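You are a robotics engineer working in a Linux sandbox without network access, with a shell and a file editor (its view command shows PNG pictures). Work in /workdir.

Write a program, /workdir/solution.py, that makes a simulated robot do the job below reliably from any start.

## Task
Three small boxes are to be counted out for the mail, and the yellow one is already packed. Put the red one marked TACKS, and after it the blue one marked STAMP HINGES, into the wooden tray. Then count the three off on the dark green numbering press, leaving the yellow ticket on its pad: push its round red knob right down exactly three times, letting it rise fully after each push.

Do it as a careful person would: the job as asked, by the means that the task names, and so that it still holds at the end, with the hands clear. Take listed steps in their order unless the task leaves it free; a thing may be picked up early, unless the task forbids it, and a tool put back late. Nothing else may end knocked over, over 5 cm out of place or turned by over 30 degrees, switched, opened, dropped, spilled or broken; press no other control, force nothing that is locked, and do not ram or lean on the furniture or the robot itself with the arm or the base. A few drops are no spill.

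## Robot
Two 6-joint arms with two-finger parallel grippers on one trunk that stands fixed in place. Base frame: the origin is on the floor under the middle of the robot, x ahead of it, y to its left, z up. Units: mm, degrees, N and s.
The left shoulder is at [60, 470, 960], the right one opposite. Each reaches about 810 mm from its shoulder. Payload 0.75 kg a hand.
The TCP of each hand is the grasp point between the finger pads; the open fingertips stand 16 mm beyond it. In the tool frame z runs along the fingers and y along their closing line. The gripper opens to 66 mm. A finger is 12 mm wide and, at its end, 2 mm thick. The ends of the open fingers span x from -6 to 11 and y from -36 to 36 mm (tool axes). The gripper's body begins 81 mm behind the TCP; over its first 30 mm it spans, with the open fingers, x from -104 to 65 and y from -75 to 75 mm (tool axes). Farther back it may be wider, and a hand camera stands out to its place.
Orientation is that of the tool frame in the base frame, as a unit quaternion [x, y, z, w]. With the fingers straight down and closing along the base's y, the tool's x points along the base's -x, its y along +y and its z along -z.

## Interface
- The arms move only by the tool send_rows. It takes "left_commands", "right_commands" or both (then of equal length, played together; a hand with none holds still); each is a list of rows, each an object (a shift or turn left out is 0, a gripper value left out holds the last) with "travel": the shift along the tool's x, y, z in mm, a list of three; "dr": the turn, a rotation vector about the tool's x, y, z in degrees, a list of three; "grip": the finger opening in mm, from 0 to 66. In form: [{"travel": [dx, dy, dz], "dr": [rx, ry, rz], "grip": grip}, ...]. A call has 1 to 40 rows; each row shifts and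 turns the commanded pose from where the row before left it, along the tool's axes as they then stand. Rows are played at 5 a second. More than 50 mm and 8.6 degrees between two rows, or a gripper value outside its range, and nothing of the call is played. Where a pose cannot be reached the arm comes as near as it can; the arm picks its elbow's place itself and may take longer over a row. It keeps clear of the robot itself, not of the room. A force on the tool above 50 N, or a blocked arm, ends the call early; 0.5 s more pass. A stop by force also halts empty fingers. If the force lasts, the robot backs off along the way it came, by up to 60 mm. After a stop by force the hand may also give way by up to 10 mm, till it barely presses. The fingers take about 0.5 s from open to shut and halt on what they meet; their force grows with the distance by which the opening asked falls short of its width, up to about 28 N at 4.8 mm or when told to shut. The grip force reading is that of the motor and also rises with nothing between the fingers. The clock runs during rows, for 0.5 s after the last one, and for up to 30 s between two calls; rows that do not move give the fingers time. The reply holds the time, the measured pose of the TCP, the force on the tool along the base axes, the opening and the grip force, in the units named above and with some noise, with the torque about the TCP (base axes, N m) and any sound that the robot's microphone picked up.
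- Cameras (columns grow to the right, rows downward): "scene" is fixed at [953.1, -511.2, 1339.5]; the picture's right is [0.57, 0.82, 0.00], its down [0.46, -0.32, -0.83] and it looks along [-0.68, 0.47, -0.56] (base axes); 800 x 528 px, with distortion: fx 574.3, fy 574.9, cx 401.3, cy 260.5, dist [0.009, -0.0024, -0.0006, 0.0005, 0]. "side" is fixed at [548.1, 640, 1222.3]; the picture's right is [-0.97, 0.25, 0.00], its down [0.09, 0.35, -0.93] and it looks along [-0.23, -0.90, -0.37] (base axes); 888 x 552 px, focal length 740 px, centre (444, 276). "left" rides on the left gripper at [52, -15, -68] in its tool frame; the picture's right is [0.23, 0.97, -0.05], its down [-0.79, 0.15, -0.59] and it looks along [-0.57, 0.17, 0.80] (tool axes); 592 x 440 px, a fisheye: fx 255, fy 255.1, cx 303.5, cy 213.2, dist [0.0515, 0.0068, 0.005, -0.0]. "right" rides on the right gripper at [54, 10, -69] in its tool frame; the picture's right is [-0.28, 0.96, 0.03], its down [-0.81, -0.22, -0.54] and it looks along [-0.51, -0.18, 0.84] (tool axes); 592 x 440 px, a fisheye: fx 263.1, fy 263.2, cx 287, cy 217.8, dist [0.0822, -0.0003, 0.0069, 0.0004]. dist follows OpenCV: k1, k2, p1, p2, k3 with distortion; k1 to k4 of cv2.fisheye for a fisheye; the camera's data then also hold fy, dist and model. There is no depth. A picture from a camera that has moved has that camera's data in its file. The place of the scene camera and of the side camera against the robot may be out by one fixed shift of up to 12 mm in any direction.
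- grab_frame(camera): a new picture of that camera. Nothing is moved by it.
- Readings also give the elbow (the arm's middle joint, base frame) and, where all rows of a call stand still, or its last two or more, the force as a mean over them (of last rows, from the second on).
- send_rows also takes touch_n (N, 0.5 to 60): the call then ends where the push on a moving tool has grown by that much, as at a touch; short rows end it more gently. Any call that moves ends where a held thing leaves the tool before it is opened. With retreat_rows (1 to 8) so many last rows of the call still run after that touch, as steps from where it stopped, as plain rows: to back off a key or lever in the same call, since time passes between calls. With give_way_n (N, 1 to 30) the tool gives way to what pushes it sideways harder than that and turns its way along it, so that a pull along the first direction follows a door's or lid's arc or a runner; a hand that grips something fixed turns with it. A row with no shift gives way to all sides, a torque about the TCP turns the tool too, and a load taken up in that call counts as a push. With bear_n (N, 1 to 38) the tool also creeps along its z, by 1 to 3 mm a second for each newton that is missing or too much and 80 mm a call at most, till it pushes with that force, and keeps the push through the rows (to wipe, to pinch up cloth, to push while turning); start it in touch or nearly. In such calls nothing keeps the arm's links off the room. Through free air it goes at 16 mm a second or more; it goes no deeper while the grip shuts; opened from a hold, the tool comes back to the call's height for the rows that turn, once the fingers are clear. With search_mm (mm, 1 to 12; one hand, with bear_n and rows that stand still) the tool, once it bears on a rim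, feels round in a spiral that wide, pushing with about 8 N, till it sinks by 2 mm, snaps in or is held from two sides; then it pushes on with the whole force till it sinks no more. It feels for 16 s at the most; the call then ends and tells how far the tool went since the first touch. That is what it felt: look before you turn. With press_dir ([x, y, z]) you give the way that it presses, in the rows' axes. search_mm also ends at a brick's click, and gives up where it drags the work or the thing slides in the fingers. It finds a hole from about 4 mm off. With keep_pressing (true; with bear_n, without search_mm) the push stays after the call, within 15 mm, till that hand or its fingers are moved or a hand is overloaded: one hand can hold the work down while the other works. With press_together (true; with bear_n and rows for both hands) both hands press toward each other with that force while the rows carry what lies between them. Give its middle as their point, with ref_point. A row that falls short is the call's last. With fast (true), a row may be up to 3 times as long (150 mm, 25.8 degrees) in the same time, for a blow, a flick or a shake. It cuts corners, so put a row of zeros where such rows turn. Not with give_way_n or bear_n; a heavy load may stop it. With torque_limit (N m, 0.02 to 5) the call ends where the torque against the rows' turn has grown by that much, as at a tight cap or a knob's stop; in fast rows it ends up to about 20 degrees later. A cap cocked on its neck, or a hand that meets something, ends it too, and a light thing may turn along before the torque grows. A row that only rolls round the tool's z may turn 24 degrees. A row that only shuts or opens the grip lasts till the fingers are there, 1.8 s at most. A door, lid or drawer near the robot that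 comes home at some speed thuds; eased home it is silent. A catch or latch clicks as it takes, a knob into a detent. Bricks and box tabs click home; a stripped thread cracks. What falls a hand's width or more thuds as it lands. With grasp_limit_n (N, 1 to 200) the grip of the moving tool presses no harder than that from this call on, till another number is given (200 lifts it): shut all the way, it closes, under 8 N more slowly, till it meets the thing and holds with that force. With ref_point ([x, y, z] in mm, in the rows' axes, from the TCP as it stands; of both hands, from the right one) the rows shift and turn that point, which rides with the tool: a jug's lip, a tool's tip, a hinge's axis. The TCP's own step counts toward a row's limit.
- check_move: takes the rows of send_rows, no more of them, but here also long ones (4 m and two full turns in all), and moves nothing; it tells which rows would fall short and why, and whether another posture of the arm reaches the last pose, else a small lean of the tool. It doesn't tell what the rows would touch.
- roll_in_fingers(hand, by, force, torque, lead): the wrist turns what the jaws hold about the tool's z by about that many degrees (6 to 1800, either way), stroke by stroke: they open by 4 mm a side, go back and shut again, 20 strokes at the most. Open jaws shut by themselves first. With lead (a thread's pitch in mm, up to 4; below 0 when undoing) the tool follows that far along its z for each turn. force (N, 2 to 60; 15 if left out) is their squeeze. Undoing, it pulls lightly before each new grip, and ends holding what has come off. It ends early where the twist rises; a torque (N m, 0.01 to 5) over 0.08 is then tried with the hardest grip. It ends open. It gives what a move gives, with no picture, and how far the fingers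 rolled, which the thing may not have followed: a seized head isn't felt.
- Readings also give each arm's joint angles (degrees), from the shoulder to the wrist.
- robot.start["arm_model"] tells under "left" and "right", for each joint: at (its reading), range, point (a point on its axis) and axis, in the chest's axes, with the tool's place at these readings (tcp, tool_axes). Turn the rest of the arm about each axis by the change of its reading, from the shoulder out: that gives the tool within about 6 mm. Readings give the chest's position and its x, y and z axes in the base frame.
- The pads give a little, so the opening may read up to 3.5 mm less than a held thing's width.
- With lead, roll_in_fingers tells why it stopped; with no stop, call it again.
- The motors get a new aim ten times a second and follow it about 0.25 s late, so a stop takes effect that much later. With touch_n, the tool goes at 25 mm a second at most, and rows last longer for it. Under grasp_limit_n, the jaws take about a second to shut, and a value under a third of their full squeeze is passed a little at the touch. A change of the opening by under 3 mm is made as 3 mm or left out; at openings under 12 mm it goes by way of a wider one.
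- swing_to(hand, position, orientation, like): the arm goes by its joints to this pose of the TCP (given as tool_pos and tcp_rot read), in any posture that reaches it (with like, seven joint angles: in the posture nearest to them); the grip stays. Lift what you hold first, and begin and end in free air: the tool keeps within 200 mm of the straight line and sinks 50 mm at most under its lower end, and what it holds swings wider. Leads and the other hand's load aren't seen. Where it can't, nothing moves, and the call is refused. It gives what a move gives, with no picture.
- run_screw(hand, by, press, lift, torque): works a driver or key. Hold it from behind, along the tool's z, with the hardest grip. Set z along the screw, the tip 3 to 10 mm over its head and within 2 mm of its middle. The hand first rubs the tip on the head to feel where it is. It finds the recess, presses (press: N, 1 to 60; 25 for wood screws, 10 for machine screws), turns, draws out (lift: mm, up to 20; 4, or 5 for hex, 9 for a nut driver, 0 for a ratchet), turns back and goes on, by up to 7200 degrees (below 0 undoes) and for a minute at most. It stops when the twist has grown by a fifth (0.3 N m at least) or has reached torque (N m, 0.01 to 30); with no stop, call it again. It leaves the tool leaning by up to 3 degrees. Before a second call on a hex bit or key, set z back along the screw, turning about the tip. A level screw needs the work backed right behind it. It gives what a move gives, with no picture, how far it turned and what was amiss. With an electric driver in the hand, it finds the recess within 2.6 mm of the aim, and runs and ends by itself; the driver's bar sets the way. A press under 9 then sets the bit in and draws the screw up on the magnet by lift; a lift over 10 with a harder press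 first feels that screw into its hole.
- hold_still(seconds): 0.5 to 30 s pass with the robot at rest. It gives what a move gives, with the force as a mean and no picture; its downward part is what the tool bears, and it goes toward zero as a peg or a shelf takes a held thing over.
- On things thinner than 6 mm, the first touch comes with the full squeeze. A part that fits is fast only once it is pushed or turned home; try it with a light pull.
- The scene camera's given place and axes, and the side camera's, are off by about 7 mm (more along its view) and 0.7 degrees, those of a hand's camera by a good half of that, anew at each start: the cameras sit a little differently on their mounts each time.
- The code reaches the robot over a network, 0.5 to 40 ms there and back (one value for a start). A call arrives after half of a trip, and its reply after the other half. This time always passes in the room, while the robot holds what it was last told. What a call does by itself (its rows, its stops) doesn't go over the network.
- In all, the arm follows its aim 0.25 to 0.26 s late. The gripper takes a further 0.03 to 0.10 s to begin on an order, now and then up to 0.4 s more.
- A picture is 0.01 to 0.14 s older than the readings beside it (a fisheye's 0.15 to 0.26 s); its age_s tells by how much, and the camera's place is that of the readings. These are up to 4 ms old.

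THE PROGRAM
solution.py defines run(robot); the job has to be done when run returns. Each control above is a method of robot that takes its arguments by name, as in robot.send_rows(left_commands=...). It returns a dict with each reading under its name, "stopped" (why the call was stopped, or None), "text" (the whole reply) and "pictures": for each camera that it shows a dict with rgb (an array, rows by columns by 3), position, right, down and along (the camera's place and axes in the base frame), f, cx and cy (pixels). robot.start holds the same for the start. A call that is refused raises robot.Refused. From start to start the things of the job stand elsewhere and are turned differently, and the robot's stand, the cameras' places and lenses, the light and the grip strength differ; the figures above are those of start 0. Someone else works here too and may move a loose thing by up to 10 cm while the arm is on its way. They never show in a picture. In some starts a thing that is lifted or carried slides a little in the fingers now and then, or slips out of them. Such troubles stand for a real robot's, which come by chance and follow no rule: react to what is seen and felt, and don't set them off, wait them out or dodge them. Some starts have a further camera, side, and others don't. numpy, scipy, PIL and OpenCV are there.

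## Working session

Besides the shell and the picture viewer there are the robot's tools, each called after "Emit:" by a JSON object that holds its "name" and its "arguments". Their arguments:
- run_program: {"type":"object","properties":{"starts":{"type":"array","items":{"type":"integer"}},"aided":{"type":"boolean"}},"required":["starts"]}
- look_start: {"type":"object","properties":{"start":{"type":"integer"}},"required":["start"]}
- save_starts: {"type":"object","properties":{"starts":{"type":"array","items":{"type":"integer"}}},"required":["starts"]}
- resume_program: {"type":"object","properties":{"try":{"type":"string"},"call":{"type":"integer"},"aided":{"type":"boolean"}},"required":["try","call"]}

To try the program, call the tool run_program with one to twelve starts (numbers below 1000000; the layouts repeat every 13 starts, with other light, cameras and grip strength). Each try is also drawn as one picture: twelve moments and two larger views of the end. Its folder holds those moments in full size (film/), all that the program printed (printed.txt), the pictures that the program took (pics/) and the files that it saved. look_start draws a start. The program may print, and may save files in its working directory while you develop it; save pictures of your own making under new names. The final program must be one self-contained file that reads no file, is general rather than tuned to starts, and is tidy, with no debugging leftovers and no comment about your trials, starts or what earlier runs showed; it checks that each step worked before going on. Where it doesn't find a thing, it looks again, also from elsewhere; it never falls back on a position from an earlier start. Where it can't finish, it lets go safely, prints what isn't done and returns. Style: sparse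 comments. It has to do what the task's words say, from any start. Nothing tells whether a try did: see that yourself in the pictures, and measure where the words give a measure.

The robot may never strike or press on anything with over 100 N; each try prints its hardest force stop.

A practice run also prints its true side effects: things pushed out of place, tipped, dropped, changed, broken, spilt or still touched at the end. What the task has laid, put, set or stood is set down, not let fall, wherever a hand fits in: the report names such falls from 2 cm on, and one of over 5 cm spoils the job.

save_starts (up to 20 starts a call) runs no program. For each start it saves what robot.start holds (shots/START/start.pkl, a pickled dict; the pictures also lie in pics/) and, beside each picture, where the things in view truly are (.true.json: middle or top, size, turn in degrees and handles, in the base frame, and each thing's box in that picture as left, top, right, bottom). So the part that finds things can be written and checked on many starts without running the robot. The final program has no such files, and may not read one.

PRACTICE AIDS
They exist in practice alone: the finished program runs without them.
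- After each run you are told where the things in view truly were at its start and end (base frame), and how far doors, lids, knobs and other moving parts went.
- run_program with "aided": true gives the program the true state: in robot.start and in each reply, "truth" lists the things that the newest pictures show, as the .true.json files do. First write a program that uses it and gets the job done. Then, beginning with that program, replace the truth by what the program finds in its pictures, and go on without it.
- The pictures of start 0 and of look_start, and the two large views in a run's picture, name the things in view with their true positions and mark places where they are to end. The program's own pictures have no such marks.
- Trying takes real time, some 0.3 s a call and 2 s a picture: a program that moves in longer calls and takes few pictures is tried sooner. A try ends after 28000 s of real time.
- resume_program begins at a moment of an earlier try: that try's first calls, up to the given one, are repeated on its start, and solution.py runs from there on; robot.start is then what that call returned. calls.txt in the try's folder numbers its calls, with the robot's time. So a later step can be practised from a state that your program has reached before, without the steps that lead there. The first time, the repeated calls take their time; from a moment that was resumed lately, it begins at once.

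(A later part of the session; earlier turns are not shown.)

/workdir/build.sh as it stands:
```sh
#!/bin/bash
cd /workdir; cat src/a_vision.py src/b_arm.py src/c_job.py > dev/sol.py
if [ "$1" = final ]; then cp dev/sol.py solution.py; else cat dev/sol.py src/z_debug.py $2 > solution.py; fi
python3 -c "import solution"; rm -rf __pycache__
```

Emit:
{"name": "run_program", "arguments": {"starts": [2012,2025,2038,2017,2022,2013,2014,2015,2020,2023], "aided": true}}

```text
start 2012: the program ran to its end; ended at 300 s after 393 calls; force stops 0; side effects: none; picture: runs/029_start2012/film.png
truly, at the start (base frame, mm): supply box middle [352.0, -236.0, 753.0], turned 171.0 degrees; outgoing mail tray top [442.0, -56.0, 740.0], turned 175.0 degrees; supply box middle [567.0, -338.0, 753.0], turned 80.0 degrees; numbering press knob middle [472.0, 209.0, 811.0], turned to -0.0 degrees (shut 0.0, open 18.0); supply box middle [496.0, 35.0, 757.0], turned 175.0 degrees; outgoing mail tray middle [442.0, -56.0, 753.0], turned 175.0 degrees; lot ticket middle [455.0, 184.0, 748.0], turned -126.0 degrees; numbering press middle [474.0, 212.0, 779.0], turned -36.0 degrees; receipt card middle [632.0, 84.0, 736.0], turned -69.0 degrees; ink pad middle [649.0, -82.0, 743.0], turned -85.0 degrees; void stamp middle [701.0, 122.0, 775.0], turned -98.0 degrees
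truly, at the end (base frame, mm): supply box middle [352.0, -236.0, 753.0], turned 171.0 degrees; outgoing mail tray top [442.0, -56.0, 740.0], turned 175.0 degrees; supply box middle [567.0, -338.0, 753.0], turned 80.0 degrees; numbering press knob middle [476.0, 204.0, 811.0], turned to -0.0 degrees (shut 0.0, open 18.0); numbering press middle [478.0, 207.0, 779.0], turned -35.0 degrees; bookplate card middle [540.0, 480.0, 736.0], turned -79.0 degrees; lot ticket middle [460.0, 181.0, 748.0], turned -125.0 degrees; small parcel middle [637.0, 341.0, 766.0], turned -38.0 degrees
truly, parts that move: numbering press knob turns from 0 (shut) to 18 (open) degrees: -0 at the start, -0 to 16.8 on the way, -0 at the end; postal scale tare key slides from 0 (shut) to 3 (open) mm: -0 at the start, -0 to -0 on the way, -0 at the end; desk right top drawer slides from 0 (shut) to 360 (open) mm: 0 at the start, 0 to 0 on the way, 0 at the end
12

start 2025: the program ran to its end; ended at 302 s after 387 calls; force stops 0; side effects: none; picture: runs/029_start2025/film.png
truly, at the start (base frame, mm): supply box middle [352.0, -236.0, 753.0], turned 171.0 degrees; outgoing mail tray top [442.0, -56.0, 740.0], turned 175.0 degrees; supply box middle [567.0, -338.0, 753.0], turned 80.0 degrees; numbering press knob middle [472.0, 209.0, 811.0], turned to -0.0 degrees (shut 0.0, open 18.0); supply box middle [496.0, 35.0, 757.0], turned 175.0 degrees; outgoing mail tray middle [442.0, -56.0, 753.0], turned 175.0 degrees; lot ticket middle [455.0, 184.0, 748.0], turned -126.0 degrees; numbering press middle [474.0, 212.0, 779.0], turned -36.0 degrees
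truly, at the end (base frame, mm): supply box middle [352.0, -236.0, 753.0], turned 171.0 degrees; outgoing mail tray top [442.0, -56.0, 740.0], turned 175.0 degrees; supply box middle [567.0, -338.0, 753.0], turned 80.0 degrees; numbering press knob middle [476.0, 195.0, 811.0], turned to -0.0 degrees (shut 0.0, open 18.0); bookplate card middle [540.0, 480.0, 736.0], turned -79.0 degrees; numbering press middle [479.0, 199.0, 779.0], turned -35.0 degrees; lot ticket middle [460.0, 173.0, 748.0], turned -126.0 degrees; small parcel middle [637.0, 341.0, 766.0], turned -38.0 degrees
truly, parts that move: numbering press knob turns from 0 (shut) to 18 (open) degrees: -0 at the start, -0 to 16.8 on the way, -0 at the end; postal scale tare key slides from 0 (shut) to 3 (open) mm: -0 at the start, -0 to -0 on the way, -0 at the end; desk right top drawer slides from 0 (shut) to 360 (open) mm: 0 at the start, 0 to 0 on the way, 0 at the end
12

start 2038: the program ran to its end; ended at 319 s after 407 calls; force stops 0; side effects: none; picture: runs/029_start2038/film.png
truly, at the start (base frame, mm): supply box middle [352.0, -236.0, 753.0], turned 172.0 degrees; outgoing mail tray top [442.0, -56.0, 740.0], turned 175.0 degrees; supply box middle [567.0, -338.0, 753.0], turned 80.0 degrees; numbering press knob middle [472.0, 209.0, 811.0], turned to -0.0 degrees (shut 0.0, open 18.0); supply box middle [496.0, 35.0, 757.0], turned 175.0 degrees; outgoing mail tray middle [442.0, -56.0, 753.0], turned 175.0 degrees; lot ticket middle [455.0, 184.0, 748.0], turned -126.0 degrees; numbering press middle [474.0, 212.0, 779.0], turned -36.0 degrees; receipt card middle [632.0, 85.0, 736.0], turned -69.0 degrees; ink pad middle [649.0, -82.0, 743.0], turned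 -85.0 degrees; void stamp middle [701.0, 122.0, 775.0], turned -98.0 degrees
truly, at the end (base frame, mm): supply box middle [352.0, -236.0, 753.0], turned 172.0 degrees; outgoing mail tray top [442.0, -56.0, 740.0], turned 175.0 degrees; supply box middle [567.0, -338.0, 753.0], turned 80.0 degrees; numbering press knob middle [480.0, 190.0, 811.0], turned to -0.0 degrees (shut 0.0, open 18.0); bookplate card middle [540.0, 480.0, 736.0], turned -79.0 degrees; numbering press middle [482.0, 194.0, 779.0], turned -33.0 degrees; lot ticket middle [465.0, 168.0, 748.0], turned -123.0 degrees; small parcel middle [637.0, 341.0, 766.0], turned -38.0 degrees
truly, parts that move: numbering press knob turns from 0 (shut) to 18 (open) degrees: -0 at the start, -0 to 16.8 on the way, -0 at the end; postal scale tare key slides from 0 (shut) to 3 (open) mm: -0 at the start, -0 to -0 on the way, -0 at the end; desk right top drawer slides from 0 (shut) to 360 (open) mm: 0 at the start, 0 to 0 on the way, 0 at the end
12

start 2017: the program ran to its end; ended at 281 s after 360 calls; force stops 0; side effects: none; picture: runs/029_start2017/film.png
truly, at the start (base frame, mm): supply box middle [342.0, -356.0, 742.0], turned 146.0 degrees; outgoing mail tray top [423.0, -128.0, 728.0], turned -166.0 degrees; supply box middle [569.0, -387.0, 742.0], turned 95.0 degrees; numbering press knob middle [476.0, 146.0, 800.0], turned to -0.0 degrees (shut 0.0, open 18.0); supply box middle [445.0, -25.0, 746.0], turned -166.0 degrees; outgoing mail tray middle [423.0, -128.0, 742.0], turned -166.0 degrees; lot ticket middle [451.0, 131.0, 737.0], turned -149.0 degrees; numbering press middle [479.0, 148.0, 767.0], turned -59.0 degrees
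truly, at the end (base frame, mm): supply box middle [342.0, -356.0, 742.0], turned 146.0 degrees; outgoing mail tray top [423.0, -128.0, 728.0], turned -166.0 degrees; supply box middle [569.0, -387.0, 742.0], turned 95.0 degrees; numbering press knob middle [478.0, 144.0, 800.0], turned to -0.0 degrees (shut 0.0, open 18.0); bookplate card middle [585.0, 404.0, 725.0], turned -70.0 degrees; outgoing mail tray middle [423.0, -128.0, 742.0], turned -166.0 degrees; lot ticket middle [454.0, 130.0, 737.0], turned -149.0 degrees; numbering press middle [481.0, 146.0, 767.0], turned -59.0 degrees
truly, parts that move: numbering press knob turns from 0 (shut) to 18 (open) degrees: -0 at the start, -0 to 16.8 on the way, -0 at the end; postal scale tare key slides from 0 (shut) to 3 (open) mm: -0 at the start, -0 to -0 on the way, -0 at the end
12

start 2022: the program ran to its end; ended at 291 s after 375 calls; force stops 0; side effects: none; picture: runs/029_start2022/film.png
truly, at the start (base frame, mm): supply box middle [336.0, -98.0, 739.0], turned 90.0 degrees; outgoing mail tray top [467.0, 37.0, 725.0], turned -174.0 degrees; supply box middle [423.0, -226.0, 739.0], turned -73.0 degrees; numbering press knob middle [498.0, 285.0, 796.0], turned to -0.0 degrees (shut 0.0, open 18.0); outgoing mail tray middle [467.0, 37.0, 739.0], turned -174.0 degrees; supply box middle [501.0, 136.0, 743.0], turned -174.0 degrees; lot ticket middle [469.0, 279.0, 734.0], turned -168.0 degrees
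truly, at the end (base frame, mm): supply box middle [336.0, -98.0, 739.0], turned 90.0 degrees; outgoing mail tray top [467.0, 37.0, 725.0], turned -174.0 degrees; supply box middle [423.0, -226.0, 739.0], turned -73.0 degrees; numbering press knob middle [503.0, 278.0, 796.0], turned to -0.0 degrees (shut 0.0, open 18.0); lot ticket middle [476.0, 273.0, 734.0], turned -168.0 degrees; numbering press middle [507.0, 279.0, 764.0], turned -78.0 degrees; supply box middle [501.0, 136.0, 743.0], turned -174.0 degrees
truly, parts that move: numbering press knob turns from 0 (shut) to 18 (open) degrees: -0 at the start, -0 to 16.8 on the way, -0 at the end; postal scale tare key slides from 0 (shut) to 3 (open) mm: -0 at the start, -0 to -0 on the way, -0 at the end
12

start 2013: the program ran to its end; ended at 294 s after 385 calls; force stops 0; side effects: none; picture: runs/029_start2013/film.png
truly, at the start (base frame, mm): supply box middle [296.0, -353.0, 743.0], turned 9.0 degrees; outgoing mail tray top [351.0, -70.0, 729.0], turned -173.0 degrees; supply box middle [505.0, -276.0, 743.0], turned -1.0 degrees; numbering press knob middle [359.0, 196.0, 800.0], turned to -0.0 degrees (shut 0.0, open 18.0); supply box middle [384.0, 29.0, 747.0], turned -173.0 degrees; lot ticket middle [329.0, 195.0, 738.0], turned -178.0 degrees; numbering press middle [362.0, 196.0, 768.0], turned -88.0 degrees; outgoing mail tray middle [351.0, -70.0, 743.0], turned -173.0 degrees; receipt card middle [526.0, 91.0, 726.0], turned -62.0 degrees; ink pad middle [558.0, -82.0, 732.0], turned -50.0 degrees; void stamp middle [640.0, 90.0, 764.0], turned -76.0 degrees; small parcel middle [558.0, 290.0, 755.0], turned -89.0 degrees; china bell middle [645.0, -205.0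, 775.0], turned 23.0 degrees
truly, at the end (base frame, mm): supply box middle [296.0, -353.0, 743.0], turned 9.0 degrees; outgoing mail tray top [351.0, -70.0, 729.0], turned -173.0 degrees; supply box middle [505.0, -276.0, 743.0], turned -1.0 degrees; numbering press knob middle [359.0, 190.0, 800.0], turned to -0.0 degrees (shut 0.0, open 18.0); bookplate card middle [446.0, 496.0, 726.0], turned -61.0 degrees; lot ticket middle [332.0, 189.0, 738.0], turned -178.0 degrees; numbering press middle [363.0, 190.0, 768.0], turned -88.0 degrees; small parcel middle [558.0, 290.0, 755.0], turned -89.0 degrees
truly, parts that move: numbering press knob turns from 0 (shut) to 18 (open) degrees: -0 at the start, -0 to 16.8 on the way, -0 at the end; postal scale tare key slides from 0 (shut) to 3 (open) mm: -0 at the start, -0 to -0 on the way, -0 at the end; desk right top drawer slides from 0 (shut) to 360 (open) mm: 47.6 at the start, 47.6 to 47.6 on the way, 47.6 at the end
12

start 2014: the program ran to its end; ended at 267 s after 336 calls; force stops 0; side effects: none; picture: runs/029_start2014/film.png
truly, at the start (base frame, mm): supply box middle [472.0, -324.0, 755.0], turned -98.0 degrees; outgoing mail tray top [495.0, -101.0, 741.0], turned -179.0 degrees; supply box middle [649.0, -304.0, 755.0], turned 68.0 degrees; numbering press knob middle [495.0, 126.0, 812.0], turned to -0.0 degrees (shut 0.0, open 18.0); lot ticket middle [466.0, 125.0, 750.0], turned -178.0 degrees; supply box middle [538.0, -5.0, 759.0], turned -179.0 degrees; numbering press middle [499.0, 126.0, 780.0], turned -88.0 degrees; outgoing mail tray middle [495.0, -101.0, 755.0], turned -179.0 degrees
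truly, at the end (base frame, mm): supply box middle [472.0, -324.0, 755.0], turned -98.0 degrees; outgoing mail tray top [495.0, -101.0, 741.0], turned -179.0 degrees; supply box middle [649.0, -304.0, 755.0], turned 68.0 degrees; numbering press knob middle [511.0, 113.0, 812.0], turned to -0.0 degrees (shut 0.0, open 18.0); bookplate card middle [612.0, 399.0, 738.0], turned -83.0 degrees
truly, parts that move: numbering press knob turns from 0 (shut) to 18 (open) degrees: -0 at the start, -0 to 16.8 on the way, -0 at the end; postal scale tare key slides from 0 (shut) to 3 (open) mm: -0 at the start, -0 to -0 on the way, -0 at the end; desk right top drawer slides from 0 (shut) to 360 (open) mm: 0 at the start, 0 to 0 on the way, 0 at the end
12

start 2015: the program ran to its end; ended at 342 s after 443 calls; force stops 0; side effects: none; picture: runs/029_start2015/film.png
truly, at the start (base frame, mm): supply box middle [392.0, -358.0, 744.0], turned -36.0 degrees; outgoing mail tray top [468.0, -169.0, 730.0], turned 173.0 degrees; supply box middle [540.0, -369.0, 744.0], turned 80.0 degrees; numbering press knob middle [505.0, 105.0, 801.0], turned to -0.0 degrees (shut 0.0, open 18.0); lot ticket middle [476.0, 102.0, 739.0], turned -174.0 degrees; supply box middle [525.0, -80.0, 748.0], turned 173.0 degrees; outgoing mail tray middle [468.0, -169.0, 744.0], turned 173.0 degrees; numbering press middle [509.0, 105.0, 769.0], turned -84.0 degrees
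truly, at the end (base frame, mm): supply box middle [392.0, -358.0, 744.0], turned -36.0 degrees; outgoing mail tray top [468.0, -169.0, 730.0], turned 173.0 degrees; supply box middle [540.0, -369.0, 744.0], turned 80.0 degrees; numbering press knob middle [524.0, 75.0, 801.0], turned to -0.0 degrees (shut 0.0, open 18.0); outgoing mail tray middle [468.0, -169.0, 744.0], turned 173.0 degrees; bookplate card middle [595.0, 392.0, 727.0], turned -114.0 degrees
truly, parts that move: numbering press knob turns from 0 (shut) to 18 (open) degrees: -0 at the start, -0 to 16.8 on the way, -0 at the end; postal scale tare key slides from 0 (shut) to 3 (open) mm: -0 at the start, -0 to -0 on the way, -0 at the end; desk right top drawer slides from 0 (shut) to 360 (open) mm: 0 at the start, 0 to 0 on the way, 0 at the end
12

start 2020: the program ran to its end; ended at 309 s after 405 calls; force stops 0; side effects: none; picture: runs/029_start2020/film.png
truly, at the start (base frame, mm): supply box middle [639.0, -257.0, 739.0], turned -81.0 degrees; outgoing mail tray top [460.0, -96.0, 726.0], turned 179.0 degrees; supply box middle [499.0, -349.0, 739.0], turned -72.0 degrees; numbering press knob middle [466.0, 178.0, 797.0], turned to -0.0 degrees (shut 0.0, open 18.0); lot ticket middle [439.0, 166.0, 735.0], turned -156.0 degrees; supply box middle [507.0, -2.0, 743.0], turned 179.0 degrees; numbering press middle [470.0, 179.0, 765.0], turned -66.0 degrees; outgoing mail tray middle [460.0, -96.0, 739.0], turned 179.0 degrees; receipt card middle [629.0, 80.0, 723.0], turned -88.0 degrees
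truly, at the end (base frame, mm): supply box middle [639.0, -257.0, 739.0], turned -81.0 degrees; outgoing mail tray top [460.0, -96.0, 726.0], turned 179.0 degrees; supply box middle [499.0, -349.0, 739.0], turned -72.0 degrees; numbering press knob middle [473.0, 182.0, 797.0], turned to -0.0 degrees (shut 0.0, open 18.0); lot ticket middle [447.0, 170.0, 735.0], turned -154.0 degrees; bookplate card middle [557.0, 440.0, 723.0], turned -67.0 degrees; numbering press middle [476.0, 184.0, 765.0], turned -64.0 degrees
truly, parts that move: numbering press knob turns from 0 (shut) to 18 (open) degrees: -0 at the start, -0 to 16.8 on the way, -0 at the end; postal scale tare key slides from 0 (shut) to 3 (open) mm: -0 at the start, -0 to -0 on the way, -0 at the end; desk right top drawer slides from 0 (shut) to 360 (open) mm: 0 at the start, 0 to 0 on the way, 0 at the end
12

start 2023: the program ran to its end; ended at 361 s after 472 calls; force stops 0; side effects: none; picture: runs/029_start2023/film.png
truly, at the start (base frame, mm): supply box middle [634.0, -307.0, 750.0], turned 173.0 degrees; outgoing mail tray top [471.0, -75.0, 737.0], turned 175.0 degrees; supply box middle [441.0, -365.0, 750.0], turned 146.0 degrees; numbering press knob middle [534.0, 163.0, 808.0], turned to -0.0 degrees (shut 0.0, open 18.0); outgoing mail tray middle [471.0, -75.0, 750.0], turned 175.0 degrees; supply box middle [525.0, 15.0, 754.0], turned 175.0 degrees; lot ticket middle [504.0, 165.0, 745.0], turned 176.0 degrees; numbering press middle [537.0, 163.0, 776.0], turned -94.0 degrees; receipt card middle [661.0, 48.0, 733.0], turned -94.0 degrees; greeting card pack middle [767.0, -434.0, 797.0], turned 128.0 degrees
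truly, at the end (base frame, mm): supply box middle [634.0, -307.0, 750.0], turned 173.0 degrees; outgoing mail tray top [471.0, -75.0, 737.0], turned 175.0 degrees; supply box middle [441.0, -365.0, 750.0], turned 146.0 degrees; numbering press knob middle [518.0, 136.0, 808.0], turned to -0.0 degrees (shut 0.0, open 18.0); cassette case middle [583.0, 362.0, 787.0], turned -94.0 degrees
truly, parts that move: numbering press knob turns from 0 (shut) to 18 (open) degrees: -0 at the start, -0 to 16.8 on the way, -0 at the end; postal scale tare key slides from 0 (shut) to 3 (open) mm: -0 at the start, -0 to -0 on the way, -0 at the end
12
```

```bash
cd /workdir && python3 dev/sm.py 029 2>/dev/null | grep -v start | cut -c1-8 | tr '\n' ' '; python3 dev/pushes.py 029 | cut -c1-2500
```

```text
    12 d     12 d     12 d     12 d     12 d     12 d     12 d     12 d     12 d     12 d 120
end depth [16.4 16.9 17.6 19.1 20.2 20.7 21.4]
end angle [16.8 16.8 16.8 16.8 16.8 16.8 16.8]
depth when first at stop [16.4 16.5 17.5 19.1 20.  20.5 21.4]
depth at first touch [-3.1 -2.9 -2.2  0.   0.9  1.2  1.4]
deepest while angle<15 [10.4 11.5 12.5 14.4 16.3 17.1 17.9]Traceback (most recent call last):
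  File "/workdir/dev/pushes.py", line 30, in <module>
    print('corr z',q([p['corr'][2] for p in P if p['corr'].any()]))
                   ~^^^^^^^^^^^^^^^^^^^^^^^^^^^^^^^^^^^^^^^^^^^^^^
  File "/workdir/dev/pushes.py", line 23, in <lambda>
    q=lambda x:np.percentile(x,[0,2,10,50,90,98,100])
               ~~~~~~~~~~~~~^^^^^^^^^^^^^^^^^^^^^^^^^
    return _quantile_unchecked(
        a, q, axis, out, overwrite_input, method, keepdims, weights)
    return _ureduce(a,
                    func=_quantile_ureduce_func,
    ...<5 lines>...
                    overwrite_input=overwrite_input,
                    method=method)
    r = func(a, **kwargs)
    result = _quantile(arr,
                       quantiles=q,
    ...<2 lines>...
                       out=out,
                       weights=wgt)
    slices_having_nans = np.isnan(arr[-1, ...])
                                  ~~~^^^^^^^^^
IndexError: index -1 is out of bounds for axis 0 with size 0
```

```bash
cd /workdir && sed -i "/corr z/d" dev/pushes.py && ./build.sh final && cp solution.py dev/final_v3.py && wc -l solution.py && sed -n '/^class Stroke/,/^# ----.*the job/p;/def aim_at_knob/,/def count_off/p' solution.py
```

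```text
1358 solution.py
class Stroke:
    """One push of the knob with shut fingers, which start above it on its path.

    The press stands loose, so the fingertips follow the lever's arc, and the command is
    set off sideways by as much as the soft arm gives under the push."""

    def __init__(self, arm, knob):
        self.arm = arm
        self.knob = replace(knob, pos=knob.pos + 3 * UP)  # the flat fingertips meet its slanting top early
        give = arm.compliance() @ turn("z", knob.yaw) @ [-0.12, 0, -1]
        self.drift = give / -give[2] + UP
        self.free_offset = arm.aim - arm.tip
        self.deepest = -np.inf
        self.bottomed = False

    @property
    def depth(self):
        return self.knob.pos[2] - self.arm.tip[2]

    @property
    def stray(self):
        return knob_path(self.knob, self.depth) - self.arm.tip

    @property
    def off_knob(self):
        return self.depth > 32 or (self.depth > -10 and flat(self.stray) > 20)

    @property
    def squeeze(self):
        return (self.arm.tip + self.free_offset - self.arm.aim)[2]

    def step(self, down, last_travel):
        """Lowers the command by `down`; returns how far the fingertips sank."""
        arm, before = self.arm, self.depth
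        travel = np.clip(last_travel / down, 0, 1) * down
        if down > 0 and before < -10:
            self.free_offset = arm.aim - arm.tip
        aim = knob_path(self.knob, before + travel) + self.free_offset
        if before >= -10:
            easing = unit(arm.force * [1, 1, 0]) * np.clip((np.linalg.norm(arm.force) - 38) / 2, 0, 3)
            aim += max(self.squeeze + down - travel, 0) * self.drift + easing + 0.7 * np.clip(self.stray, -8, 8)
        if down < 0:
            aim += turn("z", self.knob.yaw) @ [4.0, 0, 0]  # the joints' friction turns round
        arm.move(np.r_[aim[:2], arm.aim[2] - down], step=8)
        if arm.thrust > TOUCH_FORCE:
            self.deepest = max(self.deepest, self.depth)
        return self.depth - before

    def push(self):
        """Goes down until the lever is at its stop: it has sunk its way and more push moves it no farther."""
        arm, travel, moving_thrust = self.arm, 5.0, 0.0
        for _ in range(60):
            down = 3.0 if np.linalg.norm(arm.force) > 40 else 5.0
            travel = self.step(down, down if self.depth < -10 else travel)
            stalled = travel < 0.1 * down
            if not stalled:
                if self.depth < -10:
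                    arm.sinking_forces.append(arm.force[2])
                moving_thrust = max(moving_thrust, arm.thrust)
            if self.off_knob:
                raise Setback("the fingers came off the knob")
            at_limit = np.linalg.norm(arm.force) > 43
            near_limit = at_limit or (np.linalg.norm(arm.force) > 35 and self.depth > 18)
            firm = arm.thrust > moving_thrust + TOUCH_FORCE * (1 if near_limit else 2)
            if (stalled and firm and self.depth > 10) or (at_limit and self.depth > (18 if stalled else 20)):
                self.bottomed = True
                return
            if stalled and firm and at_limit:
                break
        raise Setback("the knob does not go down")

    def release(self):
        travel = 0.0
        for _ in range(25):
            if self.depth < -4 or self.off_knob:
                return
            travel = self.step(-10.0, travel)


# ---------------------------------------------------------------- the job
    def aim_at_knob(self, arm, knob):
        """Brings the fingertips to the head of the knob's path."""
        for _ in range(4):
            arm.move(knob_path(knob, -40) - arm.rot @ FINGERTIP, step=15)
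            seen = self.sight_knob(arm, knob)
            if np.linalg.norm(seen.pos - knob.pos) < 8:
                return seen
            knob = seen
        raise Setback("the fingers do not line up with the knob")

    def push_knob(self, arm, knob):
        stroke = Stroke(arm, knob)
        try:
            stroke.push()
        finally:
            # A push that was cut short at full depth has counted on the press all the same.
            if stroke.bottomed or stroke.deepest > 14:
                self.pushes += 1
                print(f"push {self.pushes}: {stroke.deepest:.0f} mm down")
            stroke.release()
        arm.rise_to(arm.pos[2] + stroke.depth + 35)
        for _ in range(4):
            risen = self.sight_knob(arm, knob)
            if risen.pos[2] > knob.pos[2] - 7:
                return risen
            self.rig.wait(2)
        raise Setback("the knob has not risen")

    def count_off(self, times):
```

Emit:
{"name": "run_program", "arguments": {"starts": [3000,3001,3002,3003,3004,3005,3006,3007,3008,3009,3010,3011]}}

```text
start 3000: the program ran to its end; ended at 177 s after 205 calls; force stops 0; side effects: none; picture: runs/030_start3000/film.png
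truly, at the start (base frame, mm): supply box middle [352.0, -236.0, 753.0], turned 172.0 degrees; outgoing mail tray top [442.0, -56.0, 740.0], turned 175.0 degrees; supply box middle [567.0, -338.0, 753.0], turned 80.0 degrees; numbering press knob middle [472.0, 209.0, 811.0], turned to -0.0 degrees (shut 0.0, open 18.0); supply box middle [496.0, 35.0, 757.0], turned 175.0 degrees; lot ticket middle [455.0, 184.0, 748.0], turned -126.0 degrees; outgoing mail tray middle [442.0, -56.0, 753.0], turned 175.0 degrees; numbering press middle [474.0, 212.0, 779.0], turned -36.0 degrees; receipt card middle [632.0, 85.0, 736.0], turned -69.0 degrees; void stamp middle [701.0, 122.0, 775.0], turned -98.0 degrees; ink pad middle [649.0, -82.0, 743.0], turned -85.0 degrees
truly, at the end (base frame, mm): supply box middle [440.0, -109.0, 757.0], turned -171.0 degrees; outgoing mail tray top [443.0, -55.0, 740.0], turned 175.0 degrees; supply box middle [425.0, -19.0, 757.0], turned 99.0 degrees; numbering press knob middle [469.0, 214.0, 811.0], turned to -0.0 degrees (shut 0.0, open 18.0); numbering press middle [471.0, 217.0, 779.0], turned -37.0 degrees; lot ticket middle [451.0, 191.0, 748.0], turned -126.0 degrees; bookplate card middle [540.0, 480.0, 736.0], turned -79.0 degrees
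truly, parts that move: numbering press knob turns from 0 (shut) to 18 (open) degrees: -0 at the start, -0 to 16.8 on the way, -0 at the end; desk right top drawer slides from 0 (shut) to 360 (open) mm: 0 at the start, 0 to 0 on the way, 0 at the end; desk right second drawer slides from 0 (shut) to 360 (open) mm: 0 at the start, 0 to 0 on the way, 0 at the end; postal scale tare key slides from 0 (shut) to 3 (open) mm: -0 at the start, -0 to -0 on the way, -0 at the end
push 1: 19 mm down
push 2: 19 mm down
push 3: 19 mm down
Done: both boxes packed and the knob pushed three times.

start 3001: the program ran to its end; ended at 195 s after 221 calls; force stops 0; side effects: none; picture: runs/030_start3001/film.png
truly, at the start (base frame, mm): supply box middle [297.0, -353.0, 743.0], turned 9.0 degrees; outgoing mail tray top [351.0, -70.0, 729.0], turned -173.0 degrees; supply box middle [505.0, -276.0, 743.0], turned -1.0 degrees; numbering press knob middle [359.0, 196.0, 800.0], turned to -0.0 degrees (shut 0.0, open 18.0); supply box middle [384.0, 30.0, 747.0], turned -173.0 degrees; outgoing mail tray middle [351.0, -70.0, 743.0], turned -173.0 degrees; lot ticket middle [329.0, 195.0, 738.0], turned -178.0 degrees; numbering press middle [362.0, 196.0, 768.0], turned -88.0 degrees; china bell middle [646.0, -204.0, 775.0], turned 23.0 degrees; receipt card middle [526.0, 91.0, 726.0], turned -62.0 degrees; ink pad middle [558.0, -81.0, 732.0], turned -50.0 degrees
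truly, at the end (base frame, mm): supply box middle [331.0, -52.0, 747.0], turned 21.0 degrees; outgoing mail tray top [351.0, -69.0, 729.0], turned -173.0 degrees; supply box middle [384.0, -120.0, 747.0], turned 22.0 degrees; numbering press knob middle [359.0, 193.0, 800.0], turned to -0.0 degrees (shut 0.0, open 18.0); bookplate card middle [446.0, 497.0, 726.0], turned -61.0 degrees; lot ticket middle [330.0, 192.0, 738.0], turned -178.0 degrees; numbering press middle [363.0, 193.0, 768.0], turned -88.0 degrees; small parcel middle [558.0, 290.0, 755.0], turned -89.0 degrees
truly, parts that move: numbering press knob turns from 0 (shut) to 18 (open) degrees: -0 at the start, -0 to 16.8 on the way, -0 at the end; desk right top drawer slides from 0 (shut) to 360 (open) mm: 47.6 at the start, 47.6 to 47.6 on the way, 47.6 at the end; postage printer print key slides from 0 (shut) to 3 (open) mm: -0 at the start, -0 to -0 on the way, -0 at the end; postal scale tare key slides from 0 (shut) to 3 (open) mm: -0 at the start, -0 to -0 on the way, -0 at the end
red box: it is no longer under the hand
push 1: 19 mm down
push 2: 19 mm down
push 3: 19 mm down
Done: both boxes packed and the knob pushed three times.

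start 3002: the program ran to its end; ended at 178 s after 211 calls; force stops 0; side effects: none; picture: runs/030_start3002/film.png
truly, at the start (base frame, mm): supply box middle [472.0, -324.0, 755.0], turned -98.0 degrees; outgoing mail tray top [495.0, -101.0, 741.0], turned -179.0 degrees; supply box middle [649.0, -304.0, 755.0], turned 68.0 degrees; numbering press knob middle [495.0, 126.0, 812.0], turned to -0.0 degrees (shut 0.0, open 18.0); lot ticket middle [466.0, 125.0, 750.0], turned -178.0 degrees; numbering press middle [499.0, 126.0, 780.0], turned -88.0 degrees; supply box middle [538.0, -5.0, 759.0], turned -179.0 degrees; outgoing mail tray middle [495.0, -101.0, 755.0], turned -179.0 degrees; receipt card middle [666.0, 8.0, 738.0], turned -79.0 degrees; small parcel middle [674.0, 227.0, 767.0], turned -93.0 degrees
truly, at the end (base frame, mm): supply box middle [467.0, -87.0, 759.0], turned 180.0 degrees; outgoing mail tray top [496.0, -101.0, 741.0], turned -179.0 degrees; supply box middle [543.0, -166.0, 759.0], turned -2.0 degrees; numbering press knob middle [496.0, 125.0, 812.0], turned to -0.0 degrees (shut 0.0, open 18.0); lot ticket middle [466.0, 124.0, 750.0], turned -178.0 degrees; bookplate card middle [612.0, 399.0, 738.0], turned -83.0 degrees
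truly, parts that move: numbering press knob turns from 0 (shut) to 18 (open) degrees: -0 at the start, -0 to 16.8 on the way, -0 at the end; desk right top drawer slides from 0 (shut) to 360 (open) mm: 0 at the start, 0 to 0 on the way, 0 at the end; desk right second drawer slides from 0 (shut) to 360 (open) mm: 36.8 at the start, 36.8 to 36.8 on the way, 36.8 at the end; postal scale tare key slides from 0 (shut) to 3 (open) mm: -0 at the start, -0 to -0 on the way, -0 at the end; postage printer print key slides from 0 (shut) to 3 (open) mm: -0 at the start, -0 to -0 on the way, -0 at the end
push 1: 20 mm down
push 2: 19 mm down
push 3: 19 mm down
Done: both boxes packed and the knob pushed three times.

start 3003: the program ran to its end; ended at 217 s after 252 calls; force stops 0; side effects: none; picture: runs/030_start3003/film.png
truly, at the start (base frame, mm): supply box middle [392.0, -358.0, 744.0], turned -36.0 degrees; outgoing mail tray top [468.0, -169.0, 730.0], turned 173.0 degrees; supply box middle [540.0, -369.0, 744.0], turned 80.0 degrees; numbering press knob middle [505.0, 105.0, 801.0], turned to -0.0 degrees (shut 0.0, open 18.0); lot ticket middle [476.0, 102.0, 739.0], turned -174.0 degrees; supply box middle [525.0, -80.0, 748.0], turned 173.0 degrees; outgoing mail tray middle [468.0, -169.0, 744.0], turned 173.0 degrees; numbering press middle [509.0, 105.0, 769.0], turned -84.0 degrees
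truly, at the end (base frame, mm): supply box middle [445.0, -111.0, 748.0], turned 84.0 degrees; outgoing mail tray top [468.0, -169.0, 730.0], turned 173.0 degrees; supply box middle [477.0, -210.0, 748.0], turned -6.0 degrees; numbering press knob middle [499.0, 94.0, 801.0], turned to -0.0 degrees (shut 0.0, open 18.0); outgoing mail tray middle [468.0, -169.0, 744.0], turned 173.0 degrees; bookplate card middle [595.0, 392.0, 727.0], turned -114.0 degrees
truly, parts that move: numbering press knob turns from 0 (shut) to 18 (open) degrees: -0 at the start, -0 to 16.8 on the way, -0 at the end; desk right top drawer slides from 0 (shut) to 360 (open) mm: 0 at the start, 0 to 0 on the way, 0 at the end; desk right second drawer slides from 0 (shut) to 360 (open) mm: 47.5 at the start, 47.5 to 47.5 on the way, 47.5 at the end; postal scale tare key slides from 0 (shut) to 3 (open) mm: -0 at the start, -0 to -0 on the way, -0 at the end
red box: it is no longer under the hand
push 1: 17 mm down
push 2: 17 mm down
push 3: 17 mm down
Done: both boxes packed and the knob pushed three times.

start 3004: the program ran to its end; ended at 185 s after 211 calls; force stops 0; side effects: none; picture: runs/030_start3004/film.png
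truly, at the start (base frame, mm): supply box middle [324.0, -172.0, 741.0], turned -95.0 degrees; outgoing mail tray top [502.0, 17.0, 727.0], turned -165.0 degrees; supply box middle [629.0, -237.0, 741.0], turned -3.0 degrees; numbering press knob middle [498.0, 267.0, 798.0], turned to -0.0 degrees (shut 0.0, open 18.0); supply box middle [521.0, 120.0, 745.0], turned -165.0 degrees; outgoing mail tray middle [502.0, 17.0, 741.0], turned -165.0 degrees; lot ticket middle [468.0, 263.0, 736.0], turned -174.0 degrees; numbering press middle [501.0, 267.0, 766.0], turned -84.0 degrees
truly, at the end (base frame, mm): supply box middle [525.0, -27.0, 745.0], turned -136.0 degrees; outgoing mail tray top [502.0, 17.0, 727.0], turned -165.0 degrees; supply box middle [481.0, 45.0, 745.0], turned 60.0 degrees; numbering press knob middle [500.0, 264.0, 798.0], turned to -0.0 degrees (shut 0.0, open 18.0); lot ticket middle [471.0, 261.0, 736.0], turned -174.0 degrees; numbering press middle [504.0, 265.0, 766.0], turned -84.0 degrees
truly, parts that move: numbering press knob turns from 0 (shut) to 18 (open) degrees: -0 at the start, -0 to 16.8 on the way, -0 at the end; desk right top drawer slides from 0 (shut) to 360 (open) mm: 0 at the start, 0 to 0 on the way, 0 at the end; desk right second drawer slides from 0 (shut) to 360 (open) mm: 0 at the start, 0 to 0 on the way, 0 at the end; postal scale tare key slides from 0 (shut) to 3 (open) mm: -0 at the start, -0 to -0 on the way, -0 at the end; postage printer print key slides from 0 (shut) to 3 (open) mm: -0 at the start, -0 to -0 on the way, -0 at the end
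push 1: 20 mm down
push 2: 20 mm down
push 3: 21 mm down
Done: both boxes packed and the knob pushed three times.

start 3005: the program ran to its end; ended at 187 s after 214 calls; force stops 0; side effects: none; picture: runs/030_start3005/film.png
truly, at the start (base frame, mm): supply box middle [342.0, -356.0, 742.0], turned 146.0 degrees; outgoing mail tray top [423.0, -128.0, 728.0], turned -166.0 degrees; supply box middle [569.0, -387.0, 742.0], turned 95.0 degrees; numbering press knob middle [476.0, 146.0, 800.0], turned to -0.0 degrees (shut 0.0, open 18.0); supply box middle [445.0, -25.0, 746.0], turned -166.0 degrees; lot ticket middle [451.0, 131.0, 737.0], turned -149.0 degrees; outgoing mail tray middle [423.0, -128.0, 742.0], turned -166.0 degrees; numbering press middle [479.0, 148.0, 767.0], turned -59.0 degrees
truly, at the end (base frame, mm): supply box middle [400.0, -115.0, 746.0], turned -123.0 degrees; outgoing mail tray top [422.0, -128.0, 728.0], turned -167.0 degrees; supply box middle [476.0, -179.0, 746.0], turned 12.0 degrees; numbering press knob middle [477.0, 145.0, 800.0], turned to -0.0 degrees (shut 0.0, open 18.0); bookplate card middle [585.0, 404.0, 725.0], turned -70.0 degrees; outgoing mail tray middle [422.0, -128.0, 742.0], turned -167.0 degrees; lot ticket middle [452.0, 130.0, 737.0], turned -149.0 degrees; numbering press middle [480.0, 147.0, 767.0], turned -59.0 degrees
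truly, parts that move: numbering press knob turns from 0 (shut) to 18 (open) degrees: -0 at the start, -0 to 16.8 on the way, -0 at the end; desk right top drawer slides from 0 (shut) to 360 (open) mm: 0 at the start, 0 to 0 on the way, 0 at the end; desk right second drawer slides from 0 (shut) to 360 (open) mm: 0 at the start, 0 to 0 on the way, 0 at the end; postal scale tare key slides from 0 (shut) to 3 (open) mm: -0 at the start, -0 to -0 on the way, -0 at the end; postage printer print key slides from 0 (shut) to 3 (open) mm: -0 at the start, -0 to -0 on the way, -0 at the end
push 1: 19 mm down
push 2: 19 mm down
push 3: 19 mm down
Done: both boxes packed and the knob pushed three times.

start 3006: the program ran to its end; ended at 182 s after 209 calls; force stops 0; side effects: none; picture: runs/030_start3006/film.png
truly, at the start (base frame, mm): supply box middle [348.0, -383.0, 745.0], turned -121.0 degrees; outgoing mail tray top [433.0, -163.0, 732.0], turned -166.0 degrees; supply box middle [595.0, -327.0, 745.0], turned -9.0 degrees; numbering press knob middle [473.0, 102.0, 803.0], turned to -0.0 degrees (shut 0.0, open 18.0); supply box middle [454.0, -60.0, 749.0], turned -166.0 degrees; lot ticket middle [443.0, 103.0, 741.0], turned 178.0 degrees; outgoing mail tray middle [433.0, -163.0, 745.0], turned -166.0 degrees; numbering press middle [477.0, 102.0, 771.0], turned -92.0 degrees
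truly, at the end (base frame, mm): supply box middle [406.0, -155.0, 749.0], turned -121.0 degrees; outgoing mail tray top [433.0, -163.0, 732.0], turned -166.0 degrees; supply box middle [479.0, -215.0, 749.0], turned 15.0 degrees; numbering press knob middle [473.0, 102.0, 803.0], turned to -0.0 degrees (shut 0.0, open 18.0); outgoing mail tray middle [433.0, -163.0, 745.0], turned -166.0 degrees; bookplate card middle [596.0, 419.0, 729.0], turned -94.0 degrees
truly, parts that move: numbering press knob turns from 0 (shut) to 18 (open) degrees: -0 at the start, -0 to 16.8 on the way, -0 at the end; desk right top drawer slides from 0 (shut) to 360 (open) mm: 0 at the start, 0 to 0 on the way, 0 at the end; postal scale tare key slides from 0 (shut) to 3 (open) mm: -0 at the start, -0 to -0 on the way, -0 at the end; desk right second drawer slides from 0 (shut) to 360 (open) mm: 0 at the start, 0 to 0 on the way, 0 at the end; postage printer print key slides from 0 (shut) to 3 (open) mm: -0 at the start, -0 to -0 on the way, -0 at the end
push 1: 18 mm down
push 2: 17 mm down
push 3: 17 mm down
Done: both boxes packed and the knob pushed three times.

start 3007: the program ran to its end; ended at 196 s after 228 calls; force stops 0; side effects: none; picture: runs/030_start3007/film.png
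truly, at the start (base frame, mm): supply box middle [386.0, -344.0, 756.0], turned 39.0 degrees; outgoing mail tray top [415.0, -105.0, 742.0], turned -172.0 degrees; supply box middle [501.0, -308.0, 756.0], turned -68.0 degrees; numbering press knob middle [435.0, 157.0, 813.0], turned to -0.0 degrees (shut 0.0, open 18.0); supply box middle [446.0, -5.0, 760.0], turned -172.0 degrees; outgoing mail tray middle [415.0, -105.0, 756.0], turned -172.0 degrees; lot ticket middle [406.0, 156.0, 751.0], turned -178.0 degrees; numbering press middle [439.0, 157.0, 781.0], turned -88.0 degrees; receipt card middle [571.0, 48.0, 739.0], turned -91.0 degrees; boxed video tape middle [663.0, -400.0, 833.0], turned -111.0 degrees; dish soap middle [714.0, -247.0, 851.0], turned -51.0 degrees; ink pad middle [615.0, -151.0, 745.0], turned -61.0 degrees
truly, at the end (base frame, mm): supply box middle [405.0, -94.0, 760.0], turned 23.0 degrees; outgoing mail tray top [415.0, -105.0, 742.0], turned -172.0 degrees; supply box middle [461.0, -167.0, 760.0], turned 9.0 degrees; numbering press knob middle [436.0, 157.0, 813.0], turned to -0.0 degrees (shut 0.0, open 18.0); bookplate card middle [518.0, 444.0, 739.0], turned -148.0 degrees; lot ticket middle [406.0, 156.0, 751.0], turned -178.0 degrees; numbering press middle [439.0, 157.0, 781.0], turned -88.0 degrees; boxed video tape middle [663.0, -400.0, 833.0], turned -111.0 degrees; outgoing mail tray middle [415.0, -105.0, 756.0], turned -172.0 degrees
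truly, parts that move: numbering press knob turns from 0 (shut) to 18 (open) degrees: -0 at the start, -0 to 16.8 on the way, -0 at the end; desk right top drawer slides from 0 (shut) to 360 (open) mm: 34.2 at the start, 34.2 to 34.2 on the way, 34.2 at the end; desk right second drawer slides from 0 (shut) to 360 (open) mm: 0 at the start, 0 to 0 on the way, 0 at the end
red box: it is no longer under the hand
push 1: 20 mm down
push 2: 21 mm down
push 3: 20 mm down
Done: both boxes packed and the knob pushed three times.

start 3008: the program ran to its end; ended at 180 s after 211 calls; force stops 0; side effects: none; picture: runs/030_start3008/film.png
truly, at the start (base frame, mm): supply box middle [639.0, -257.0, 739.0], turned -81.0 degrees; outgoing mail tray top [460.0, -96.0, 726.0], turned 179.0 degrees; supply box middle [499.0, -349.0, 739.0], turned -72.0 degrees; numbering press knob middle [466.0, 178.0, 797.0], turned to -0.0 degrees (shut 0.0, open 18.0); lot ticket middle [439.0, 166.0, 735.0], turned -156.0 degrees; numbering press middle [470.0, 179.0, 765.0], turned -66.0 degrees; supply box middle [507.0, -2.0, 743.0], turned 179.0 degrees; outgoing mail tray middle [460.0, -96.0, 739.0], turned 179.0 degrees
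truly, at the end (base frame, mm): supply box middle [448.0, -76.0, 743.0], turned -137.0 degrees; outgoing mail tray top [460.0, -96.0, 726.0], turned 179.0 degrees; supply box middle [486.0, -154.0, 743.0], turned 14.0 degrees; numbering press knob middle [466.0, 177.0, 797.0], turned to -0.0 degrees (shut 0.0, open 18.0); lot ticket middle [440.0, 165.0, 735.0], turned -156.0 degrees; bookplate card middle [558.0, 440.0, 723.0], turned -67.0 degrees; numbering press middle [470.0, 179.0, 765.0], turned -66.0 degrees
truly, parts that move: numbering press knob turns from 0 (shut) to 18 (open) degrees: -0 at the start, -0 to 16.8 on the way, -0 at the end; desk right top drawer slides from 0 (shut) to 360 (open) mm: 0 at the start, 0 to 0 on the way, 0 at the end; postage printer print key slides from 0 (shut) to 3 (open) mm: -0 at the start, -0 to -0 on the way, -0 at the end; postal scale tare key slides from 0 (shut) to 3 (open) mm: -0 at the start, -0 to -0 on the way, -0 at the end; desk right second drawer slides from 0 (shut) to 360 (open) mm: 37.4 at the start, 37.4 to 37.4 on the way, 37.4 at the end
push 1: 19 mm down
push 2: 19 mm down
push 3: 19 mm down
Done: both boxes packed and the knob pushed three times.

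start 3009: the program ran to its end; ended at 198 s after 223 calls; force stops 0; side effects: none; picture: runs/030_start3009/film.png
truly, at the start (base frame, mm): supply box middle [426.0, -307.0, 740.0], turned -161.0 degrees; outgoing mail tray top [385.0, -26.0, 726.0], turned -180.0 degrees; supply box middle [310.0, -364.0, 740.0], turned 150.0 degrees; numbering press knob middle [411.0, 203.0, 797.0], turned to -0.0 degrees (shut 0.0, open 18.0); outgoing mail tray middle [385.0, -26.0, 740.0], turned -180.0 degrees; supply box middle [429.0, 69.0, 744.0], turned -180.0 degrees; book middle [653.0, -305.0, 840.0], turned -150.0 degrees; lot ticket middle [381.0, 205.0, 735.0], turned 178.0 degrees; numbering press middle [414.0, 203.0, 765.0], turned -92.0 degrees; ink pad middle [591.0, -98.0, 729.0], turned -126.0 degrees
truly, at the end (base frame, mm): supply box middle [420.0, -68.0, 744.0], turned -165.0 degrees; outgoing mail tray top [385.0, -26.0, 726.0], turned -180.0 degrees; supply box middle [351.0, 13.0, 744.0], turned -90.0 degrees; numbering press knob middle [412.0, 201.0, 797.0], turned to -0.0 degrees (shut 0.0, open 18.0); lot ticket middle [383.0, 202.0, 735.0], turned 178.0 degrees; numbering press middle [416.0, 201.0, 765.0], turned -92.0 degrees; bookplate card middle [538.0, 464.0, 723.0], turned -65.0 degrees; book middle [653.0, -305.0, 840.0], turned -150.0 degrees; small parcel middle [614.0, 273.0, 752.0], turned -106.0 degrees
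truly, parts that move: numbering press knob turns from 0 (shut) to 18 (open) degrees: -0 at the start, -0 to 16.8 on the way, -0 at the end; desk right top drawer slides from 0 (shut) to 360 (open) mm: 0 at the start, 0 to 0 on the way, 0 at the end; desk right second drawer slides from 0 (shut) to 360 (open) mm: 31.9 at the start, 31.9 to 31.9 on the way, 31.9 at the end; postal scale tare key slides from 0 (shut) to 3 (open) mm: -0 at the start, -0 to -0 on the way, -0 at the end
blue box: it is no longer under the hand
push 1: 19 mm down
push 2: 20 mm down
push 3: 20 mm down
Done: both boxes packed and the knob pushed three times.

start 3010: the program ran to its end; ended at 179 s after 210 calls; force stops 0; side effects: none; picture: runs/030_start3010/film.png
truly, at the start (base frame, mm): supply box middle [336.0, -98.0, 739.0], turned 90.0 degrees; outgoing mail tray top [467.0, 37.0, 725.0], turned -174.0 degrees; supply box middle [423.0, -226.0, 739.0], turned -73.0 degrees; numbering press knob middle [498.0, 285.0, 796.0], turned to -0.0 degrees (shut 0.0, open 18.0); supply box middle [501.0, 136.0, 743.0], turned -174.0 degrees; outgoing mail tray middle [467.0, 37.0, 739.0], turned -174.0 degrees; lot ticket middle [469.0, 279.0, 734.0], turned -168.0 degrees; numbering press middle [502.0, 285.0, 764.0], turned -78.0 degrees; receipt card middle [660.0, 157.0, 722.0], turned -109.0 degrees
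truly, at the end (base frame, mm): supply box middle [475.0, -16.0, 743.0], turned 37.0 degrees; outgoing mail tray top [466.0, 36.0, 725.0], turned -174.0 degrees; supply box middle [431.0, 62.0, 743.0], turned -113.0 degrees; numbering press knob middle [506.0, 278.0, 796.0], turned to -0.0 degrees (shut 0.0, open 18.0); lot ticket middle [477.0, 272.0, 734.0], turned -168.0 degrees; numbering press middle [509.0, 279.0, 764.0], turned -78.0 degrees
truly, parts that move: numbering press knob turns from 0 (shut) to 18 (open) degrees: -0 at the start, -0 to 16.8 on the way, -0 at the end; desk right top drawer slides from 0 (shut) to 360 (open) mm: 0 at the start, 0 to 0 on the way, 0 at the end; desk right second drawer slides from 0 (shut) to 360 (open) mm: 0 at the start, 0 to 0 on the way, 0 at the end; postal scale tare key slides from 0 (shut) to 3 (open) mm: -0 at the start, -0 to -0 on the way, -0 at the end
push 1: 19 mm down
push 2: 19 mm down
push 3: 20 mm down
Done: both boxes packed and the knob pushed three times.

start 3011: the program ran to its end; ended at 178 s after 203 calls; force stops 0; side effects: none; picture: runs/030_start3011/film.png
truly, at the start (base frame, mm): supply box middle [634.0, -307.0, 750.0], turned 173.0 degrees; outgoing mail tray top [471.0, -75.0, 737.0], turned 175.0 degrees; supply box middle [441.0, -365.0, 750.0], turned 146.0 degrees; numbering press knob middle [534.0, 163.0, 808.0], turned to -0.0 degrees (shut 0.0, open 18.0); supply box middle [525.0, 15.0, 754.0], turned 175.0 degrees; lot ticket middle [504.0, 165.0, 745.0], turned 176.0 degrees; outgoing mail tray middle [471.0, -75.0, 750.0], turned 175.0 degrees; numbering press middle [537.0, 163.0, 776.0], turned -94.0 degrees; receipt card middle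 [661.0, 48.0, 733.0], turned -94.0 degrees; cassette case middle [583.0, 362.0, 787.0], turned -94.0 degrees; greeting card pack middle [767.0, -434.0, 797.0], turned 128.0 degrees
truly, at the end (base frame, mm): supply box middle [462.0, -72.0, 754.0], turned -171.0 degrees; outgoing mail tray top [471.0, -75.0, 737.0], turned 175.0 degrees; supply box middle [501.0, -151.0, 754.0], turned -170.0 degrees; numbering press knob middle [536.0, 161.0, 808.0], turned to -0.0 degrees (shut 0.0, open 18.0); cassette case middle [583.0, 362.0, 787.0], turned -94.0 degrees; lot ticket middle [506.0, 163.0, 745.0], turned 176.0 degrees
truly, parts that move: numbering press knob turns from 0 (shut) to 18 (open) degrees: -0 at the start, -0 to 16.8 on the way, -0 at the end; desk right top drawer slides from 0 (shut) to 360 (open) mm: 0 at the start, 0 to 0 on the way, 0 at the end; postage printer print key slides from 0 (shut) to 3 (open) mm: -0 at the start, -0 to -0 on the way, -0 at the end; postal scale tare key slides from 0 (shut) to 3 (open) mm: -0 at the start, -0 to -0 on the way, -0 at the end; desk right second drawer slides from 0 (shut) to 360 (open) mm: 0 at the start, 0 to 0 on the way, 0 at the end
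push 1: 18 mm down
push 2: 18 mm down
push 3: 18 mm down
Done: both boxes packed and the knob pushed three times.
```

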